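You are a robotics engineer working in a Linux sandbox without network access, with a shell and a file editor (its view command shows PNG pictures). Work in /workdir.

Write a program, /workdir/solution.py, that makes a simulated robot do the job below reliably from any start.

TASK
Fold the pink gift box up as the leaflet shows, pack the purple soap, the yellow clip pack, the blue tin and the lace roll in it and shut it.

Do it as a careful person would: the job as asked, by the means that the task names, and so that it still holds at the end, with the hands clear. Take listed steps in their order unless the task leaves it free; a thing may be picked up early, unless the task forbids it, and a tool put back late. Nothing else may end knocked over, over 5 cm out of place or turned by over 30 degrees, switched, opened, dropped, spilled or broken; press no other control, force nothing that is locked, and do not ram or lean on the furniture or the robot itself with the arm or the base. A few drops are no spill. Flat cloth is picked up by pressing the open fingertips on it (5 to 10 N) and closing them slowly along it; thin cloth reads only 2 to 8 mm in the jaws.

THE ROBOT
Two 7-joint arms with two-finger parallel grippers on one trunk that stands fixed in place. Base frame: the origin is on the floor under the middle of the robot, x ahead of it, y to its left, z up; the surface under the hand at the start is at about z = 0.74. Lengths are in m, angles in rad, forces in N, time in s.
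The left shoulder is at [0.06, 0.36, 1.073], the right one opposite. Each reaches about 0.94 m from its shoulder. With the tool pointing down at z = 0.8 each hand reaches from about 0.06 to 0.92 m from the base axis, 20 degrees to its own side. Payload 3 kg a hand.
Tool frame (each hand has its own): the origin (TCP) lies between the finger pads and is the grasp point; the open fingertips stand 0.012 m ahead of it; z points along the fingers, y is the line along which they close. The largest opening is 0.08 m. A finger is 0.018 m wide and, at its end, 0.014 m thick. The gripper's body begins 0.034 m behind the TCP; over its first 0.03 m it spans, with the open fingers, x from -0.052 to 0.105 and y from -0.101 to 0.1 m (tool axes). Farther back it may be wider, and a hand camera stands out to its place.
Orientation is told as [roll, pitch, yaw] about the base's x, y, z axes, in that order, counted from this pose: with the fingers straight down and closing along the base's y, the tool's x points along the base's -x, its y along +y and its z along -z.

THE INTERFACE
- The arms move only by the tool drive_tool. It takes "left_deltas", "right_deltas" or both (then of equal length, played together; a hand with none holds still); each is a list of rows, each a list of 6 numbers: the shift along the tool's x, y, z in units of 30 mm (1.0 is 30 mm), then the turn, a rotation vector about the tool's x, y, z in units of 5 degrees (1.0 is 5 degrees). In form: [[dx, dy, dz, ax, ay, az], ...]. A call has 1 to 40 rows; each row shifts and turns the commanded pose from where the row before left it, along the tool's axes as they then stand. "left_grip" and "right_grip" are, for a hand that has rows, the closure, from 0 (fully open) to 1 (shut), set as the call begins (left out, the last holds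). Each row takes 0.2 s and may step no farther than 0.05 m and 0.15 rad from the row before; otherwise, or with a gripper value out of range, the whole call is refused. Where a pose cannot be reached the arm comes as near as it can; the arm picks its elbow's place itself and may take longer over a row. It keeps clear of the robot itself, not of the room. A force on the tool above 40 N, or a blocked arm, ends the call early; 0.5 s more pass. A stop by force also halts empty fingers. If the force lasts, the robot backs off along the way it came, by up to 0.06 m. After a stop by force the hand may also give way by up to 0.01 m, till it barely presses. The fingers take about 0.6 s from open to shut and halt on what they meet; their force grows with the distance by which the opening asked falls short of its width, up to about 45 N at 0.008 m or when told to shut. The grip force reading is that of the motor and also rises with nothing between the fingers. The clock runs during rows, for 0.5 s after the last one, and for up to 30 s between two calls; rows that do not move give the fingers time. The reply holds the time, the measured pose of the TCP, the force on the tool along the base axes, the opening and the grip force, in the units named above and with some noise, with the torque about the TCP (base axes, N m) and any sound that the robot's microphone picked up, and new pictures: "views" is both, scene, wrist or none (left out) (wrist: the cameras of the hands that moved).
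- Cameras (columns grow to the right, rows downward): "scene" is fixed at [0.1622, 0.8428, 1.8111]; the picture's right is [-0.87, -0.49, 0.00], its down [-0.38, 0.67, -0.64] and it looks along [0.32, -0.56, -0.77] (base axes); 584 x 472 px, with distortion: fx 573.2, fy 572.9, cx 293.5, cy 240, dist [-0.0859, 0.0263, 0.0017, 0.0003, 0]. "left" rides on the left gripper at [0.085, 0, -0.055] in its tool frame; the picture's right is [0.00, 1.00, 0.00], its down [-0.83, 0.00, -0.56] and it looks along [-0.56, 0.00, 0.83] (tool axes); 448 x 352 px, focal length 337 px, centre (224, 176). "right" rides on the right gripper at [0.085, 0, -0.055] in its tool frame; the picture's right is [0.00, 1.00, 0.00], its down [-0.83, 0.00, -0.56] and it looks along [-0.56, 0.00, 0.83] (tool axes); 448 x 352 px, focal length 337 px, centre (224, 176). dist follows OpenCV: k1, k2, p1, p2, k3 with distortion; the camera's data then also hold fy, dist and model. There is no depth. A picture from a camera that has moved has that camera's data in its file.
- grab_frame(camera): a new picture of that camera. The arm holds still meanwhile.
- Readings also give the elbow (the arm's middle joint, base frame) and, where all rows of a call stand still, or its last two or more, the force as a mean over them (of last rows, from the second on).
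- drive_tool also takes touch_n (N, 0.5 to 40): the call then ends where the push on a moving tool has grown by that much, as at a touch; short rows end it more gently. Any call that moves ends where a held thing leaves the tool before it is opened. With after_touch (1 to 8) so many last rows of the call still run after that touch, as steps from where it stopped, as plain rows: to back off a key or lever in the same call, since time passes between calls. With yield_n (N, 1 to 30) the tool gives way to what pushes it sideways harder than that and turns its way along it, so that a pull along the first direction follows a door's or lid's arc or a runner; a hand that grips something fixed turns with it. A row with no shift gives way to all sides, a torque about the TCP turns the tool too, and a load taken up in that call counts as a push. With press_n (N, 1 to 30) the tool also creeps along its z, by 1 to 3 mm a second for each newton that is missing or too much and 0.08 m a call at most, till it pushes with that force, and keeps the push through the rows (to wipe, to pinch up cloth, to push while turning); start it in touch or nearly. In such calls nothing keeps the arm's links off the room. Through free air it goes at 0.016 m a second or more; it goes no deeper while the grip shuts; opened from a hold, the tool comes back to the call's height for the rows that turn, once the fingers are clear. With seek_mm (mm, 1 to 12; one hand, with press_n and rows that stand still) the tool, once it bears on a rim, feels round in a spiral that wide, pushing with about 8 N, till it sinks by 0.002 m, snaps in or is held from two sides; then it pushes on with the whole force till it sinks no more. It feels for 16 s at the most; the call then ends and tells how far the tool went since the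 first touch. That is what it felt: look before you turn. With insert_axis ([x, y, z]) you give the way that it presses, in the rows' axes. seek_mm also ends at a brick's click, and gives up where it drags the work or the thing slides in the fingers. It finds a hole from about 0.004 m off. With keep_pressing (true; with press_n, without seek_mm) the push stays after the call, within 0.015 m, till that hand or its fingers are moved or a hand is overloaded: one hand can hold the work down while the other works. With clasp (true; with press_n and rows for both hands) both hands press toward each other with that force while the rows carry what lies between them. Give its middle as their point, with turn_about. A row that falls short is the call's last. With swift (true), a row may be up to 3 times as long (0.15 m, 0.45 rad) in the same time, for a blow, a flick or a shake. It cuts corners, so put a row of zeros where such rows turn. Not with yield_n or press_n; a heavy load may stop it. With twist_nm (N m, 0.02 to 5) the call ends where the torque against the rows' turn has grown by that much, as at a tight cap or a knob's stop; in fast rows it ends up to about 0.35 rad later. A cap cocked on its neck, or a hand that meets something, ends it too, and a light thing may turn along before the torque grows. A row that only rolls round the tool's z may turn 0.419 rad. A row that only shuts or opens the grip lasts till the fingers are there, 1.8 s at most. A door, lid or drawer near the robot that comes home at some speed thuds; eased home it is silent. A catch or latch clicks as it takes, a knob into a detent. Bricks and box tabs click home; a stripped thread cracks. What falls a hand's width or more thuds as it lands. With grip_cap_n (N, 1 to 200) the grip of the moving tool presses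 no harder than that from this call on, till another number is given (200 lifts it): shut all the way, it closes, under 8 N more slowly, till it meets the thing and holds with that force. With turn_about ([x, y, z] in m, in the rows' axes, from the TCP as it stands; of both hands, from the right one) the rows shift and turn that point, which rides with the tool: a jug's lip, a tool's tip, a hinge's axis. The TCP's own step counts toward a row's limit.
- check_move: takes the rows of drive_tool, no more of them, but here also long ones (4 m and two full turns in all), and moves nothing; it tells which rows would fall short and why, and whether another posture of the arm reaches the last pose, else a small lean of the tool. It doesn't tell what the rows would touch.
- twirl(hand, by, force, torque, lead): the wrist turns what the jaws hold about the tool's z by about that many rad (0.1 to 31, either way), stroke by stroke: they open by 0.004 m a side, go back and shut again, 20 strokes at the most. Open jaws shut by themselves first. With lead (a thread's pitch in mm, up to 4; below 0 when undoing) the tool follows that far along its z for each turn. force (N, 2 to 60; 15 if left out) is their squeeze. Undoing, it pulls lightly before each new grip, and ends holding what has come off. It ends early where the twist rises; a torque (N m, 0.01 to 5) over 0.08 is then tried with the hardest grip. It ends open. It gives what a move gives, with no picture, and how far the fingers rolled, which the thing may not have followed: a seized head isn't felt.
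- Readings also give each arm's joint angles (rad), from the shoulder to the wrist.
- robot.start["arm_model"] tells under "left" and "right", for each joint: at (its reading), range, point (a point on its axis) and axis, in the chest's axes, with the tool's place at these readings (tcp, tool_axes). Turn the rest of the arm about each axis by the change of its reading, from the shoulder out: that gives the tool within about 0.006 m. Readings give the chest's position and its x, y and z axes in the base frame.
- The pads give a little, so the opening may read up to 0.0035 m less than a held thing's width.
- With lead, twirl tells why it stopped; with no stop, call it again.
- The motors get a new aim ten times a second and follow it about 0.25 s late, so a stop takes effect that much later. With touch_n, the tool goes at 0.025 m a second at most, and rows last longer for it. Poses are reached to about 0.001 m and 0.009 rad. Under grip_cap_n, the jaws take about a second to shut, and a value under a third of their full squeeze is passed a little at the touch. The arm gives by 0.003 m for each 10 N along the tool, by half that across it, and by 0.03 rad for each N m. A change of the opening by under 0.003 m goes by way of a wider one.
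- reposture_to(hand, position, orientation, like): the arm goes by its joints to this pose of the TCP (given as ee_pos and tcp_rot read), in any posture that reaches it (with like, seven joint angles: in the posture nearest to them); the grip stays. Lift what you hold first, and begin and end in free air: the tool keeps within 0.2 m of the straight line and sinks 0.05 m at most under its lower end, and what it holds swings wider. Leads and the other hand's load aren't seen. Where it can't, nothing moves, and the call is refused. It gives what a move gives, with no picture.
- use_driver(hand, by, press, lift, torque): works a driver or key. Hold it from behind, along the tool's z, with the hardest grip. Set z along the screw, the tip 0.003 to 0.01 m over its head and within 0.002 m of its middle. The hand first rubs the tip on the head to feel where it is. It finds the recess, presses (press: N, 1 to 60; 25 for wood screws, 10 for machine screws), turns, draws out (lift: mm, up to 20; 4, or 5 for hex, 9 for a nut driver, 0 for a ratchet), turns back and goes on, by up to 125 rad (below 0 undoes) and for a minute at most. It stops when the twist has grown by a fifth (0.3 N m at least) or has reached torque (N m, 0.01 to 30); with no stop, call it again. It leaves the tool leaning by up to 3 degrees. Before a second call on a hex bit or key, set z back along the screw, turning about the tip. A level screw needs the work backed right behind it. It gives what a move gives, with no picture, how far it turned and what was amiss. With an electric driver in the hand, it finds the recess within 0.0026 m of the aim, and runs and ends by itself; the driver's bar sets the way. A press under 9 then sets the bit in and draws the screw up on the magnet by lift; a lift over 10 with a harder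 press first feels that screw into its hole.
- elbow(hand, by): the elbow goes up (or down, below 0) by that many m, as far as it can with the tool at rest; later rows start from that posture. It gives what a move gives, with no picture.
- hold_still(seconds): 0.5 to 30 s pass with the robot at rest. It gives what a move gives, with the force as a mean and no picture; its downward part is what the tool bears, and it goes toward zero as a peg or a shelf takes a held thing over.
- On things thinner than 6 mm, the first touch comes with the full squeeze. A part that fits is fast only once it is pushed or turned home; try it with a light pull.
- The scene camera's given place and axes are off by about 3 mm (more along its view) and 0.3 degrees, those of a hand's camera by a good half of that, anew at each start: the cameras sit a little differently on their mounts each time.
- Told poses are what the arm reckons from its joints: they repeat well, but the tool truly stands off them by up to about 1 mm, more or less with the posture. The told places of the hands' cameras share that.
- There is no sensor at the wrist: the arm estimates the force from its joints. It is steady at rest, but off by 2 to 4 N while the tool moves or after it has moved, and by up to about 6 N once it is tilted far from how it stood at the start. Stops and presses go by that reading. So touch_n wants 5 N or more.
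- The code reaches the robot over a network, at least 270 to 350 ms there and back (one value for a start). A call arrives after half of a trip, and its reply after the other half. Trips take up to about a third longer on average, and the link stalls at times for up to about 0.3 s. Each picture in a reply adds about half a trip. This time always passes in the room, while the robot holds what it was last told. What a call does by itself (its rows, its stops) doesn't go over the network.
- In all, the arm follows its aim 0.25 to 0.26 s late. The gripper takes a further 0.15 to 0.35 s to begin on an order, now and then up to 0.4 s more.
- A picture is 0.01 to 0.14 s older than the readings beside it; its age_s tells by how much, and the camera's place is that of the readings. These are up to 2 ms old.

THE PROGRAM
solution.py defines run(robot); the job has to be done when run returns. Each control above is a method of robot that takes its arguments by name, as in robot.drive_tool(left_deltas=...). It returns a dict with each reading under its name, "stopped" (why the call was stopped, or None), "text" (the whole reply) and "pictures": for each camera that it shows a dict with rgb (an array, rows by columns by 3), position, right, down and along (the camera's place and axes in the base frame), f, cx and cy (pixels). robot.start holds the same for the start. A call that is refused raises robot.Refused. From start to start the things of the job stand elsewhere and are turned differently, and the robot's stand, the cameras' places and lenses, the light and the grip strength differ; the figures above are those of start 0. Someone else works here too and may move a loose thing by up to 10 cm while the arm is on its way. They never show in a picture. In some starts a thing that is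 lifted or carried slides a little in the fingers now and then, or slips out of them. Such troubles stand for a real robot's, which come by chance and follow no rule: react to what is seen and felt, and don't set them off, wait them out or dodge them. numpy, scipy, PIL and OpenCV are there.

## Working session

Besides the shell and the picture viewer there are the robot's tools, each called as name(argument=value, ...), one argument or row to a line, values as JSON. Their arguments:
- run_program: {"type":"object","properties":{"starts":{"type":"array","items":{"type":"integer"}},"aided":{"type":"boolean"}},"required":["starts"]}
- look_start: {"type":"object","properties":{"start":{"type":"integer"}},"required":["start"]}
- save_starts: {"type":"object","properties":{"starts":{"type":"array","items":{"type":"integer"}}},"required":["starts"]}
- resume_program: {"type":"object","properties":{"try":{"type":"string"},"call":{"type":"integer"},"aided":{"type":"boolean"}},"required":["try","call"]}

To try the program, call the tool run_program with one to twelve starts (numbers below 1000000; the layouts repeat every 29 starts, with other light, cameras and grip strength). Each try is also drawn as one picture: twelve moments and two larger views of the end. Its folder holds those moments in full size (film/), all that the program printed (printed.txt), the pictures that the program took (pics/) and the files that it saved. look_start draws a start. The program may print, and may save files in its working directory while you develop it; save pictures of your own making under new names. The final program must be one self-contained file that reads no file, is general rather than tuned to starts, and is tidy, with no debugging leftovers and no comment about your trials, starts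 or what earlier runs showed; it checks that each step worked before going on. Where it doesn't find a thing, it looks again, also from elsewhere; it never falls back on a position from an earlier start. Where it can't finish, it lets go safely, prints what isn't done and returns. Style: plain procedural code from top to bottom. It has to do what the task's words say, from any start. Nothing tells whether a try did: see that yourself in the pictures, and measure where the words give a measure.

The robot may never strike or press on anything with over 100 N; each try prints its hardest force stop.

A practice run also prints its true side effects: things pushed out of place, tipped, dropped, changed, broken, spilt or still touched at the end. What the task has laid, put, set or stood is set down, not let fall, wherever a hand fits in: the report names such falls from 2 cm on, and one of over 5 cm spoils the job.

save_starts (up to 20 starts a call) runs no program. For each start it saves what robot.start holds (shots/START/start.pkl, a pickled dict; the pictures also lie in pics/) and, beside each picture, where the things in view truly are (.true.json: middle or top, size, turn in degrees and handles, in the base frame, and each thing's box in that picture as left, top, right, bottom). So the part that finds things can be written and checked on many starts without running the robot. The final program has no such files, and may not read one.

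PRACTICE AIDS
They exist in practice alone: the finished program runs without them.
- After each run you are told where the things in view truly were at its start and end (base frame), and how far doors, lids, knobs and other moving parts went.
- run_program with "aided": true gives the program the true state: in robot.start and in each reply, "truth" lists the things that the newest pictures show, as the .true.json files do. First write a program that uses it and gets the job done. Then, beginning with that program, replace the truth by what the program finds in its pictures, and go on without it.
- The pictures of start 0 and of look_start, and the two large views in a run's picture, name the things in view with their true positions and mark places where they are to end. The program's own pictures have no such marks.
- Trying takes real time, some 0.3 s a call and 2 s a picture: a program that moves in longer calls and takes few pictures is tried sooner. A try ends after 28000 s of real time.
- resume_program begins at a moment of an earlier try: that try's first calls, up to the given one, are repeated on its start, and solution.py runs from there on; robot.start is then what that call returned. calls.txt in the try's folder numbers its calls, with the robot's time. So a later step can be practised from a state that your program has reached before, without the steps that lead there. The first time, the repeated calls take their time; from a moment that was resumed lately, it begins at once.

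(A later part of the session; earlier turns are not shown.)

```bash
cd /workdir && wc -l src/*.py && cat src/p1.py
```

```text
   94 src/dbg.py
   23 src/gather.py
  261 src/p1.py
  460 src/p2.py
  275 src/p3.py
  237 src/p4.py
   20 src/p9.py
 1370 total
"""Fold the pink gift box, pack the four goods in it and shut it.

Lengths are in mm and angles in degrees. Poses are 4 x 4 matrices. The box frame has its origin
on the table under the middle of the base, u along the front wall, v toward the lid and z up.
Card springs back, so each crease is set by folding it too far and holding it there.
"""
from types import SimpleNamespace

import cv2
import numpy as np
from scipy.optimize import least_squares
from scipy.spatial.transform import Rotation

HANDS = ("left", "right")
SIDE_OF = {"left": 1, "right": -1}
TABLE_Z = 740.0
TABLE_DEPTH = 505.0     # from the table's front edge to the leaflet and the trays
SAFE_Z = 190.0          # fingertips this high over the table pass over everything
NEARLY_SHUT = 4.0
TRIES = 5

state = SimpleNamespace()


class Trouble(Exception):
    """A move or a look did not go as it should; the step may be tried again."""


class Unfinished(Exception):
    """A step has failed for good."""


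# ---------------------------------------------------------------- geometry

def sin(angle):
    return np.sin(np.radians(angle))


def cos(angle):
    return np.cos(np.radians(angle))


def wrap(angle):
    return (angle + 180) % 360 - 180


def frame(position=(0, 0, 0), turn=(0, 0, 0)):
    """A pose from a position and a rotation vector."""
    pose = np.eye(4)
    pose[:3, :3] = cv2.Rodrigues(np.radians(np.array(turn, float)))[0]
    pose[:3, 3] = position
    return pose


def on_table(place):
    """The frame of a thing that lies at (x, y, yaw); also for an array of such places."""
    x, y, yaw = np.moveaxis(np.asarray(place, float), -1, 0)
    c, s, zero = cos(yaw), sin(yaw), 0 * yaw
    rows = [[c, -s, zero, x], [s, c, zero, y], [zero, zero, zero + 1, zero + TABLE_Z], [zero, zero, zero, zero + 1]]
    return np.moveaxis(np.array(rows), (0, 1), (-2, -1))


def turned_about(point, turn):
    return frame(point, turn) @ frame(-np.array(point, float))


def apply(pose, points):
    return np.asarray(points, float) @ pose[:3, :3].T + pose[:3, 3]


def turn_of(pose):
    return Rotation.from_matrix(pose[:3, :3]).as_rotvec(degrees=True)


def tip(u, v, z, yaw=0, pitch=0, roll=0, at=(0, 0)):
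    """The tool pose that puts the point `at` of the fingertips' plane at (u, v, z)."""
    pose = frame((u, v, z))
    lean = Rotation.from_euler("xyz", [roll, pitch, yaw], degrees=True)
    pose[:3, :3] = lean.as_matrix() @ np.diag([-1.0, 1.0, -1.0])
    return pose @ frame((-at[0], -at[1], -12))


def mirrored(pose, s):
    """The same tool pose on the box's other side, if s is -1."""
    return np.diag([s, 1, 1, 1]) @ pose @ np.diag([1, s, 1, 1])


def fingertip(pose):
    return pose[..., :3, 3] + 12 * pose[..., :3, 2]


def heading(hand, pose):
    """The tool's yaw, counted the way round that the wrist can take."""
    x, z = pose[..., :3, 0], pose[..., :3, 2]
    level = x[..., :2] + z[..., :2] * x[..., 2:] / (1 - z[..., 2:])
    yaw = np.degrees(np.arctan2(-level[..., 1], -level[..., 0]))
    return easy_heading(hand, pose) + wrap(yaw - easy_heading(hand, pose))


def easy_heading(hand, pose):
    """The yaw at which the last joint is in the middle of its range."""
    arm = pose[..., :3, 3] - 210 * pose[..., :3, 2] - shoulder(hand)
    return np.degrees(np.arctan2(arm[..., 1], arm[..., 0])) - 45 * SIDE_OF[hand]


def shoulder(hand):
    return np.array([60.0, 360.0 * SIDE_OF[hand], 1073.0])


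# ---------------------------------------------------------------- moving the hands

def tool_pose(hand):
    roll, pitch, yaw = np.degrees(state.reply[hand + "_tcp_rot"])
    pose = tip(0, 0, 0, yaw, pitch, roll)
    pose[:3, 3] = np.array(state.reply[hand + "_ee_pos"]) * 1000
    return pose


def opening(hand):
    return state.reply[hand + "_opening"] * 1000


def rows_needed(hand, start, end, step):
    swing = heading(hand, end) - heading(hand, start)
    lean = turn_of(np.linalg.inv(start) @ frame(turn=(0, 0, -swing)) @ end)
    way = np.linalg.norm(end[:3, 3] - start[:3, 3])
    return int(np.ceil(max(way / step, (abs(swing) + np.linalg.norm(lean)) / 7.8, 1) - 1e-6))


def poses_between(hand, start, end, count):
    swing = heading(hand, end) - heading(hand, start)
    lean = turn_of(np.linalg.inv(start) @ frame(turn=(0, 0, -swing)) @ end)
    poses = []
    for part in np.linspace(0, 1, count + 1)[1:]:
        pose = frame(turn=(0, 0, swing * part)) @ start @ frame(turn=lean * part)
        pose[:3, 3] = start[:3, 3] + part * (end[:3, 3] - start[:3, 3])
        poses.append(pose)
    return poses


def rows_along(track):
    steps = [np.linalg.inv(a) @ b for a, b in zip(track, track[1:])]
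    return [(one[:3, 3] / 30).tolist() + (turn_of(one) / 5).tolist() for one in steps]


def drive(paths, step=40, rest=0, openings=None, pictures=False, **options):
    """Lead hands together through poses of the base frame; a hand with [] only holds still."""
    paths = {hand: way if isinstance(way, list) else [way] for hand, way in paths.items()}
    tracks = {hand: [state.aim[hand]] for hand in paths}
    for index in range(max(len(way) for way in paths.values())):
        ends = {hand: way[index] if index < len(way) else tracks[hand][-1] for hand, way in paths.items()}
        count = max(rows_needed(hand, tracks[hand][-1], ends[hand], step) for hand in paths)
        for hand in paths:
            tracks[hand] += poses_between(hand, tracks[hand][-1], ends[hand], count)
    rows = {hand: rows_along(track) + [[0.0] * 6] * rest for hand, track in tracks.items()}
    for hand, width in (openings or {}).items():
        options[hand + "_grip"] = float(np.clip(1 - width / 80, 0, 1))
        state.pinching[hand] = width == 0
    total = max(len(one) for one in rows.values())
    for first in range(0, total, 40):
        chunk = {hand + "_deltas": one[first:first + 40] for hand, one in rows.items()}
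        views = "wrist" if pictures and first + 40 >= total else "none"
        try:
            state.reply = state.robot.drive_tool(views=views, **chunk, **options)
        except state.robot.Refused as refusal:
            raise Trouble(f"a move was refused: {refusal}")
        state.clicks += sum(line.count("click") for line in state.reply["text"].splitlines() if "heard" in line)
        trouble = state.reply["stopped"] or ("out of reach" in state.reply["text"] and "an arm fell short")
        for hand, track in tracks.items():
            state.aim[hand] = track[min(first + 40, len(track) - 1)]
            miss = np.linalg.inv(state.aim[hand]) @ tool_pose(hand)
            if np.linalg.norm(miss[:3, 3]) > 16 or np.linalg.norm(turn_of(miss)) > 5:
                trouble = trouble or f"the {hand} arm fell short"
        if trouble:
            state.aim = {hand: tool_pose(hand) for hand in HANDS}
            raise Trouble(trouble)


def zero_drift():
    """Rows are relative, so in free air tell each arm outright where it is meant to be."""
    for hand in HANDS:
        aim = state.aim[hand]
        turn = Rotation.from_matrix(aim[:3, :3] @ np.diag([-1.0, 1.0, -1.0])).as_euler("xyz")
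        try:
            state.reply = state.robot.reposture_to(hand=hand, position=(aim[:3, 3] / 1000).tolist(),
                                                   orientation=turn.tolist(), like=state.reply[hand + "_joint angles"])
        except state.robot.Refused:
            state.aim[hand] = tool_pose(hand)


def box_frame():
    return on_table(state.place)


def move(paths, **options):
    """Like drive, with poses of the box frame."""
    box = box_frame()
    drive({hand: [box @ pose for pose in way] if isinstance(way, list) else box @ way
           for hand, way in paths.items()}, **options)


def set_openings(openings, rest=3, **options):
    drive({hand: [] for hand in openings}, rest=rest, openings=openings, **options)


def wait(seconds):
    state.reply = state.robot.hold_still(seconds=seconds)


def let_go():
    """Open what pinches and draw both hands back out of the work."""
    for _ in range(3):
        try:
            if any(state.pinching.values()):
                set_openings({hand: opening(hand) + 24 for hand in HANDS if state.pinching[hand]})
            low = [hand for hand in HANDS if fingertip(state.aim[hand])[2] < TABLE_Z + SAFE_Z - 5]
            if low:
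                backed = {hand: state.aim[hand] @ frame((0, 0, -45)) for hand in low}
                drive({hand: [pose, raised(pose)] for hand, pose in backed.items()}, step=15)
            return
        except Trouble as trouble:
            print("while letting go:", trouble)


def raised(pose):
    return frame((0, 0, max(0, TABLE_Z + SAFE_Z - fingertip(pose)[2]))) @ pose


def spread(poses):
    """Both hands' poses, drawn apart along y till each can turn freely."""
    def outmost(hand):
        wrist = poses[hand][:3, 3] - 150 * poses[hand][:3, 2]
        return min(SIDE_OF[hand] * poses[hand][1, 3], SIDE_OF[hand] * wrist[1])
    lack = max(0, 290 - outmost("left") - outmost("right"))
    return {hand: frame((0, SIDE_OF[hand] * lack / 2, 0)) @ poses[hand] for hand in HANDS}


def stages_to(targets):
    """Both hands' poses on the way up, apart, across and down to these targets."""
    here = {hand: raised(state.aim[hand]) for hand in HANDS}
    there = {hand: raised(targets[hand]) for hand in HANDS}
    return [here, spread(here), spread(there), there, targets]


def travel(targets, **options):
    stages = stages_to(targets)
    drive({hand: [stage[hand] for stage in stages] for hand in HANDS}, step=45, **options)


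def can_follow(stages):
    """Ask the robot whether its arms could go through these pairs of poses."""
    tracks = {hand: [state.aim[hand]] for hand in HANDS}
    for stage in stages:
        count = max(1 + int(abs(heading(hand, stage[hand]) - heading(hand, tracks[hand][-1])) / 100) for hand in HANDS)
        for hand in HANDS:
            tracks[hand] += poses_between(hand, tracks[hand][-1], stage[hand], count)
    try:
        reply = state.robot.check_move(**{hand + "_deltas": rows_along(tracks[hand][:41]) for hand in HANDS})
    except state.robot.Refused:
        return True
    return "short" not in reply["text"]
```

```bash
cd /workdir && cat src/p2.py
```

```text
# ---------------------------------------------------------------- the card

CARD = 3.0
NAME_OF = {1: "right", -1: "left"}


def rectangle(u0, u1, v0, v1):
    return [(u0, v0), (u1, v0), (u1, v1), (u0, v1)]


def describe_panels():
    """For each panel: its parent, a point of its crease, the way it runs from there, its outline."""
    panels = {
        "base": (None, None, None, rectangle(-91.5, 91.5, -66.6, 66.6)),
        "front wall": ("base", (0, -66.7), (0, -1), rectangle(-93, 93, -115.7, -66.7)),
        "wall top": ("front wall", (0, -115.7), (0, -1), rectangle(-89, 89, -122.2, -115.7)),
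        "inner wall": ("wall top", (0, -122.2), (0, -1), [
            (86.5, -169), (89, -122.2), (-89, -122.2), (-86.5, -169), (-67, -169), (-67, -172),
            (-33, -172), (-33, -169), (33, -169), (33, -172), (67, -172), (67, -169)]),
        "back wall": ("base", (0, 66.6), (0, 1), rectangle(-91.5, 91.5, 66.6, 115.5)),
        "lid": ("back wall", (0, 115.5), (0, 1), rectangle(-88.2, 88.2, 115.5, 238.4)),
        "flap": ("lid", (0, 238.4), (0, 1), [(-82, 238.4), (82, 238.4), (71, 280), (-71, 280)]),
    }
    for s, name in NAME_OF.items():
        def placed(outline):
            return [(s * u, v) for u, v in outline[::s]]
        side = name + " side"
        panels[side] = ("base", (s * 91.5, 0), (s, 0), placed(rectangle(91.5, 141, -64, 64)))
        panels[name + " front ear"] = (side, (0, -63), (0, -1), placed(
            [(95, -123), (128, -123), (139, -102), (139, -63), (95, -63)]))
        panels[name + " back ear"] = (side, (0, 63), (0, 1), placed(
            [(95, 63), (139, 63), (139, 100), (128, 120), (95, 120)]))
        panels[name + " wing"] = ("lid", (s * 87.5, 0), (s, 0), placed(
            [(87.5, 120.3), (101.5, 127.5), (114.4, 141), (128.2, 167), (128.2, 217), (87.5, 232.3)]))
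    return panels


PANELS = describe_panels()


def panel_frames(place, angles):
    """Where each panel is, in the base frame."""
    frames = {}
    for name, (parent, crease, way, _) in PANELS.items():
        if parent is None:
            frames[name] = on_table(place)
        else:
            axis = np.array([way[1], -way[0], 0.0])
            frames[name] = frames[parent] @ turned_about((*crease, CARD / 2), axis * angles[name])
    return frames


def outline(name, z, spacing=None):
    """A panel's corners at that height, or points along its edges with their outward normals."""
    corners = np.array([(u, v, z) for u, v in PANELS[name][3]], float)
    if spacing is None:
        return corners
    points, normals = [], []
    for a, b in zip(corners, np.roll(corners, -1, 0)):
        length = np.linalg.norm(b - a)
        count = max(1, int(length / spacing))
        points += [a + (b - a) * (k + 0.5) / count for k in range(count)]
        normals += [np.cross(b - a, (0, 0, 1)) / length] * count
    return np.array(points), np.array(normals)


EDGE_POINTS = {(name, z): outline(name, z, 4.0) for name in PANELS for z in (0.0, CARD)}


# ---------------------------------------------------------------- pictures

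HAND_BLOCKS = [((-22, 22), (-103, 103), (-110, -32)), ((-54, 107), (-22, 22), (-97, -43)),
               ((-75, 75), (-90, 90), (-330, -105))]


def block_corners(block):
    return np.array([(x, y, z) for x in block[0] for y in block[1] for z in block[2]], float)


def camera(view, mount=None):
    mount = state.mount[view.hand] if mount is None else mount
    return view.told @ frame(mount[:3], mount[3:])


def pixels(view, points, eye=None):
    eye = camera(view) if eye is None else eye
    seen = (points - eye[:3, 3]) @ eye[:3, :3]
    return view.focal * seen[..., :2] / np.maximum(seen[..., 2:], 5) + view.centre


def on_plane(view, spots, z):
    """Where the rays through these pixels meet the level plane z over the table."""
    eye = camera(view)
    rays = np.insert((spots - view.centre) / view.focal, 2, 1, axis=-1) @ eye[:3, :3].T
    return eye[:3, 3] + rays * (TABLE_Z + z - eye[2, 3]) / np.minimum(rays[..., 2:], -0.01)


def fill(image, spots, value):
    cv2.fillPoly(image, [np.round(np.clip(spots, -4000, 4000) * 16).astype(np.int32)], value, shift=4)


def sample(image, spots):
    """The image's values at these pixels, 0 outside it."""
    return cv2.remap(image, spots.astype(np.float32), None, cv2.INTER_LINEAR, borderValue=0)


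def make_view(hand, picture):
    """A hand camera's picture with its geometry, its colours and the part the hands leave free."""
    told = frame(np.array(picture["position"]) * 1000)
    told[:3, :3] = np.column_stack([picture["right"], picture["down"], picture["along"]])
    view = SimpleNamespace(hand=hand, told=told, focal=picture["f"],
                           centre=np.array([picture["cx"], picture["cy"]]) - 0.5)
    rgb = cv2.GaussianBlur(picture["rgb"].astype(np.float32), (0, 0), 0.6)
    if hand not in state.white:
        state.white[hand] = table_colour(rgb)
    view.rgb = rgb / state.white[hand]
    red, green, blue = np.moveaxis(view.rgb, 2, 0)
    view.tint = red + 0.7 * blue - 1.7 * green
    view.pink = np.clip(((view.tint - 3) / (green + 10) - 0.08) / 0.2, 0, 1) * (blue < 1.1 * red + 2)
    view.free = np.ones(red.shape, np.uint8)
    for owner in HANDS:
        gap = opening(owner) / 2
        blocks = [((-12, 10), (s * (gap - 3), s * (gap + 27)), (-45, 13)) for s in (-1, 1)]
        for block in blocks + (HAND_BLOCKS if owner != hand else []):
            corners = apply(tool_pose(owner), block_corners(block))
            if ((corners - told[:3, 3]) @ told[:3, 2]).min() > 5:
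                fill(view.free, cv2.convexHull(pixels(view, corners).astype(np.float32))[:, 0], 0)
    grid = np.stack(np.meshgrid(np.arange(red.shape[1]), np.arange(red.shape[0])), -1)
    view.rays = np.insert((grid - view.centre) / view.focal, 2, 1, axis=-1).astype(np.float32)
    view.ground = on_plane(view, grid, 0)
    return view


def table_colour(rgb):
    """The commonest hue among a picture's bright pixels, as factors on red, green and blue."""
    bright = rgb[rgb[..., 1] > 0.6 * np.percentile(rgb[..., 1], 90)] + 1
    hues = np.log(bright / bright[:, 1:2])
    counts, reds, blues = np.histogram2d(hues[:, 0], hues[:, 2], 50, [(-0.3, 0.3)] * 2)
    i, j = np.unravel_index(cv2.GaussianBlur(counts, (0, 0), 1.5).argmax(), counts.shape)
    near = np.abs(hues - (reds[i], 0, blues[j])).max(1) < 0.06
    return np.exp(np.median(hues[near], 0)).astype(np.float32)


def new_views():
    return [make_view(hand, picture) for hand, picture in state.reply["pictures"].items() if hand in HANDS]


MAP_CORNER, MAP_CELL = (100, -560), 4.0


def plan_grid(cell):
    """Points that cover the table, rows along x and columns along y."""
    xs, ys = np.arange(MAP_CORNER[0], 1000, cell), np.arange(MAP_CORNER[1], 800, cell)
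    return np.stack(np.meshgrid(xs, ys, indexing="ij"), -1)


def from_above(view, image, grid, z=0.0):
    points = np.concatenate([grid, np.full(grid.shape[:2] + (1,), TABLE_Z + z)], -1)
    return sample(image.astype(np.float32), pixels(view, points))


def plain_background(view):
    """The pixels behind which there is only the table, so that pink there is the box."""
    x, y = view.ground[..., 0], view.ground[..., 1]
    return (x > state.edge + 3) & (x < state.edge + TABLE_DEPTH + 10) & (y > -340) & (y < 750)


# ---------------------------------------------------------------- finding the box

BACKGROUND, CUT_EDGE = -1, -2


def draw(view, place, angles):
    """For each pixel the number of the panel whose pink face shows there, and each panel's face."""
    into_camera = np.linalg.inv(camera(view))
    labels = np.full(view.free.shape, BACKGROUND, np.int16)
    nearness = np.zeros(view.free.shape, np.float32)
    shown = {}
    for number, (name, pose) in enumerate(panel_frames(place, angles).items()):
        low, high = (apply(into_camera @ pose, outline(name, z)) for z in (0.0, CARD))
        shown[name] = CARD if (high[0] - low[0]) @ high[0] < 0 else 0.0
        faces = [(number, high), (number, low[::-1])]
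        faces += [(CUT_EDGE, np.array([low[k - 1], low[k], high[k], high[k - 1]])) for k in range(len(low))]
        for label, corners in faces:
            (ax, ay, az), (bx, by, bz) = corners[1] - corners[0], corners[2] - corners[1]
            normal = np.array([ay * bz - az * by, az * bx - ax * bz, ax * by - ay * bx])
            if normal @ corners[0] > -1e-6 or corners[:, 2].max() < 5:
                continue
            spots = view.focal * corners[:, :2] / np.maximum(corners[:, 2:], 5) + view.centre
            left, top = np.maximum(spots.min(0), 0).astype(int)
            right, bottom = np.maximum(spots.max(0) + 2, 0).astype(int)
            window = np.s_[top:bottom, left:right]
            inside = np.zeros(labels[window].shape, np.uint8)
            if inside.size:
                fill(inside, spots - (left, top), 1)
                near = view.rays[window] @ (normal / (normal @ corners[0])).astype(np.float32)
                near *= 1.002 if label >= 0 else 1.0
                front = (inside > 0) & (near > nearness[window])
                nearness[window][front] = near[front]
                labels[window][front] = label
    return labels, shown


def known_pixels(view, labels):
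    """The pixels whose colour the drawing can tell."""
    known = (view.free > 0) & (plain_background(view) | (labels != BACKGROUND))
    if state.packing:
        corners = apply(box_frame(), block_corners(((-88, 88), (-58, 66), (3, 30))))
        inside = np.zeros(labels.shape, np.uint8)
        fill(inside, cv2.convexHull(pixels(view, corners).astype(np.float32))[:, 0], 1)
        known &= (inside == 0) | (labels < 0) | (view.pink > 0.5)
    return known


def agreement(views, place, angles):
    """Pink pixels that the box so drawn explains, less those it wrongly claims."""
    total = 0.0
    for view in views:
        labels = draw(view, place, angles)[0]
        gain = np.where(plain_background(view), 2 * view.pink - 1, view.pink - 1) * view.free
        total += gain[labels >= 0].sum()
    return total


def mismatch(views):
    """The share of the box's picture that disagrees with its drawing, thin slivers aside."""
    wrong = area = 0
    for view in views:
        labels = draw(view, state.place, state.angles)[0]
        known = known_pixels(view, labels)
        differs = (known & (np.abs((labels >= 0) - view.pink) > 0.7)).astype(np.uint8)
        wrong += cv2.morphologyEx(differs, cv2.MORPH_OPEN, np.ones((5, 5), np.uint8)).sum()
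        area += (known & (labels >= 0)).sum()
    return wrong / (area + 3000)


def edge_matches(view, reach):
    """For points on the panels' outlines, the nearby pixel where the pink ends."""
    labels, shown = draw(view, state.place, state.angles)
    known = known_pixels(view, labels)
    bare = (known & (labels < 0)).astype(np.float32)
    offsets = np.arange(-reach - 2, reach + 2.1, 0.5)
    matches = []
    for number, (name, pose) in enumerate(panel_frames(state.place, state.angles).items()):
        points, outward = EDGE_POINTS[name, shown[name]]
        spots = pixels(view, apply(pose, points))
        along = pixels(view, apply(pose, points + np.cross(outward, (0, 0, 1)))) - spots
        across = pixels(view, apply(pose, points + outward)) - spots
        normals = along[:, ::-1] * (1, -1) / (np.linalg.norm(along, axis=1, keepdims=True) + 1e-9)
        normals *= np.sign((normals * across).sum(1))[:, None]
        line = spots[:, None] + offsets[:, None] * normals[:, None]
        face = (known & (labels == number)).astype(np.float32)
        good = sample(face, (spots - 2 * normals)[:, None])[:, 0] > 0.7
        good &= sample(bare, (spots + 1.5 * normals)[:, None])[:, 0] > 0.5
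        good &= sample(view.free.astype(np.float32), line).min(1) > 0.9
        tint, pink = sample(view.tint, line), sample(view.pink, line)
        fall = (tint[:, 2:-6] - tint[:, 6:-2]) / (np.abs(tint[:, :-8]) + 3) * (pink[:, :-8] > 0.5)
        best = (fall * (1 - 0.3 * np.abs(offsets[4:-4]) / reach))[:, 1:-1].argmax(1) + 1
        before, peak, after = (fall[np.arange(len(best)), best + k] for k in (-1, 0, 1))
        fine = np.clip((before - after) / np.minimum(before - 2 * peak + after, -1e-3) / 2, -1, 1)
        found = spots + (offsets[4:-4][best] + fine / 2)[:, None] * normals
        good &= peak > 0.25
        if good.any():
            matches.append((name, points[good], normals[good], found[good]))
    return matches


def fit(views, loose=(), calibrate=False, reaches=(10, 6, 4, 3), give=20.0):
    """Refine the box's place, the angles named and, if asked, the cameras' mounts."""
    def unpack(values):
        angles = dict(state.angles, **dict(zip(loose, values[3:])))
        mounts = dict(zip(HANDS, values[-12:].reshape(2, 6))) if calibrate else state.mount
        return values[:3], angles, mounts

    def errors(values):
        place, angles, mounts = unpack(values)
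        frames = panel_frames(place, angles)
        parts = [np.zeros(0)]
        for view, found in zip(views, matches):
            eye = camera(view, mounts[view.hand])
            parts += [((pixels(view, apply(frames[name], points), eye) - spots) * normals).sum(1)
                      for name, points, normals, spots in found]
        return np.concatenate(parts)

    values = np.array([*state.place, *(state.angles[name] for name in loose)], float)
    prior, doubt = values.copy(), [give, give, give / 2] + [3] * len(loose)
    if calibrate:
        values = np.concatenate([values] + [state.mount[hand] for hand in HANDS])
        prior = np.append(prior, np.zeros(12))
        doubt += [0.4, 0.4, 0.4, 0.04, 0.04, 0.04] * 2
    stiffness = 1 / np.array(doubt) ** 2
    for reach in reaches:
        matches = [edge_matches(view, reach) for view in views]
        now = errors(values)
        slopes = np.column_stack([(errors(values + 0.05 * one) - now) / 0.05 for one in np.eye(len(values))])
        change = np.zeros(len(values))
        for scale in (reach, reach / 2, reach / 4, reach / 4):
            weights = 1 / (1 + ((now + slopes @ change) / scale) ** 2) ** 2
            change = np.linalg.solve(slopes.T * weights @ slopes + np.diag(stiffness),
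                                     stiffness * (prior - values) - slopes.T * weights @ now)
        values = values + change
        state.place, state.angles, state.mount = unpack(values)


def search(views, yaws, half=95):
    """Put the box where its shadow from each camera best covers the pink, among these yaws."""
    grid = plan_grid(MAP_CELL)
    gains = [from_above(view, np.where(plain_background(view), 2 * view.pink - 1, view.pink - 1) * view.free, grid)
             for view in views]
    best = -np.inf
    for yaw in yaws:
        frames = panel_frames((*state.place[:2], yaw), state.angles)
        score = 0
        for view, gain in zip(views, gains):
            eye, shadow = camera(view)[:3, 3], np.zeros((2 * half + 1,) * 2, np.float32)
            for name, pose in frames.items():
                rays = apply(pose, outline(name, CARD / 2)) - eye
                ground = eye + rays * (TABLE_Z - eye[2]) / np.minimum(rays[:, 2:], -20)
                fill(shadow, (ground[:, 1::-1] - state.place[1::-1]) / MAP_CELL + half, 1)
            score = score + cv2.filter2D(gain, -1, shadow, borderType=cv2.BORDER_CONSTANT)
        if score.max() > best:
            best, place = score.max(), (*grid[np.unravel_index(score.argmax(), score.shape)], yaw)
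    state.place = np.array(place, float)


def scan(views, choices):
    """Take the set of angles, among these and the present ones, that agrees best with the pictures."""
    options = [state.angles] + [dict(state.angles, **choice) for choice in choices]
    state.angles = max(options, key=lambda angles: agreement(views, state.place, angles))


def find_table_edge(views):
    """The x at which the dark floor gives way to the table."""
    grid = plan_grid(2.0)
    rise, count = 0, 0
    for view in views:
        light = from_above(view, np.log(view.rgb[..., 1] + 15), grid)
        free = from_above(view, view.free, grid) > 0.9
        both = free[6:] & free[:-6]
        rise = rise + (np.clip(light[6:] - light[:-6], -0.6, 0.6) * both).sum(1)
        count = count + both.sum(1)
    rise = cv2.GaussianBlur(rise / (count + 60), (0, 0), 2.0).ravel()
    return grid[3 + rise[:230].argmax(), 0, 0]


# ---------------------------------------------------------------- finding the goods

def good_kind(size, across, drop, slot):
    """Width, length and height; the size that the jaws span; where it is set down and where it ends."""
    return SimpleNamespace(size=size, round=size[0] == size[1], across=across, drop=drop, slot=slot)


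GOODS = {"yellow clip pack": good_kind((40, 70, 17), 40, (34, 3), (60, 3)),
         "blue tin": good_kind((48, 48, 18), 48, (-34, -21), (-56, -21)),
         "lace roll": good_kind((48, 48, 18), 48, (-34, 30), (-56, 30)),
         "purple soap": good_kind((44, 66, 18), 66, (4, 5), (4, 5))}
BOARD_TOP = 8.0
CORE_RADIUS = 5.5


def circle(radius, z, count=24):
    angles = np.arange(count) * 360 / count
    return np.column_stack([radius * cos(angles), radius * sin(angles), np.full(count, z)])


def good_corners(name):
    width, length, height = GOODS[name].size
    if GOODS[name].round:
        return np.vstack([circle(width / 2, 0), circle(width / 2, height)])
    return block_corners(((-width / 2, width / 2), (-length / 2, length / 2), (0, height)))


def hues(view):
    red, green, blue = np.moveaxis(view.rgb, 2, 0) + 4
    return np.log(red / green), np.log(blue / green)


def colour_masks(view):
    """Which pixels show each good's colour and the board's; the lace roll is known by its tan core."""
    a, b = hues(view)
    return {"purple soap": (a > 0.05) & (b > 0.3) & (b > a + 0.08),
            "yellow clip pack": (b < -1.0) & (a < 0.4),
            "blue tin": (a < -0.2) & (b > 0.25),
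            "lace roll": (a - b > 0.2) & (b < -0.08),
            "board": (b < -0.25) & (b >= -1.0) & (a > 0.08)}


def share(view, mask, points):
    """The share of these points that the mask covers in the picture."""
    return sample(mask.astype(np.float32), pixels(view, points)[None]).mean()


def in_box(spot):
    """A spot of the table in the box frame, and whether it is between the walls."""
    u, v, _ = apply(np.linalg.inv(box_frame()), (*spot[:2], TABLE_Z))
    return np.array([u, v]), abs(u) < 90 and abs(v) < 64


def fit_good(view, points, hull, level):
    """The place (x, y, yaw) at which these points of a good span this hull, and the misfit in mm."""
    ways = circle(1, 0)[:, :2].T
    seen = (hull @ ways).max(0) + 0.5

    def errors(place):
        return (pixels(view, apply(on_table(place), points + (0, 0, level))) @ ways).max(0) - seen

    spot = on_plane(view, (hull.min(0) + hull.max(0)) / 2, level + 15)
    best = min((least_squares(errors, (*spot[:2], yaw), loss="soft_l1", max_nfev=15) for yaw in (1, 61, 121)),
               key=lambda result: result.cost)
    return best.x, np.sqrt((best.fun ** 2).mean()) * np.linalg.norm(spot - camera(view)[:3, 3]) / view.focal


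def sight(name, view):
    """Where a good lies flat in this picture: its place and the height of what it lies on, or None."""
    masks, (a, b) = colour_masks(view), hues(view)
    height = GOODS[name].size[2]
    points = circle(CORE_RADIUS, height) if name == "lace roll" else good_corners(name)
    mask = cv2.morphologyEx((masks[name] & (view.rgb.max(2) > 20)).astype(np.uint8), cv2.MORPH_OPEN, np.ones((2, 2)))
    count, parts = cv2.connectedComponents(cv2.dilate(mask, np.ones((5, 5) if name == "lace roll" else (11, 11))))
    clear = cv2.erode(view.free, np.ones((3, 3)), borderValue=0) > 0
    found = []
    for number in range(1, count):
        blob = (parts == number) & (mask > 0)
        if blob.sum() < 30 or not clear[blob].all():
            continue
        hull = cv2.convexHull(np.argwhere(blob)[:, ::-1].astype(np.float32))[:, 0] - 0.5
        spot = on_plane(view, (hull.min(0) + hull.max(0)) / 2, height + 4)
        if not state.edge < spot[0] < state.edge + TABLE_DEPTH + 10:
            continue
        if name == "lace roll" and share(view, np.hypot(a, b) < 0.12, spot + circle(15, 0)) < 0.85:
            continue
        on_board = share(view, masks["board"], spot + circle(38, -height)) > 0.25
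        level = CARD if in_box(spot)[1] else BOARD_TOP * on_board
        place, misfit = fit_good(view, points, hull, level)
        if misfit < 2.2:
            found.append((misfit, SimpleNamespace(place=place, level=level)))
    return min(found, key=lambda one: one[0])[1] if found else None


def map_obstacles(views):
    """Note how far each spot of the table is from the board and the goods; False if none is seen."""
    grid = plan_grid(MAP_CELL)
    taken = np.zeros(grid.shape[:2], np.uint8)
    for view in views:
        masks = [mask for name, mask in colour_masks(view).items() if name != "lace roll"]
        coloured = np.any(masks, 0) & (view.rgb.max(2) > 45) & (view.free > 0)
        taken |= from_above(view, coloured, grid, 10) > 0.5
    taken &= (grid[..., 0] > state.edge) & (grid[..., 0] < state.edge + TABLE_DEPTH + 10)
    taken = cv2.morphologyEx(taken, cv2.MORPH_OPEN, np.ones((3, 3), np.uint8))
    parts = cv2.findContours(taken, cv2.RETR_EXTERNAL, cv2.CHAIN_APPROX_SIMPLE)[0]
    for part in parts:
        cv2.fillConvexPoly(taken, cv2.convexHull(part), 1)
    if taken.sum() * MAP_CELL ** 2 < 20000:
        return False
    state.board = grid[taken > 0].mean(0)
    state.room = MAP_CELL * (cv2.distanceTransform(1 - taken, cv2.DIST_L2, 5)
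                             - cv2.distanceTransform(taken, cv2.DIST_L2, 5))
    return True
```

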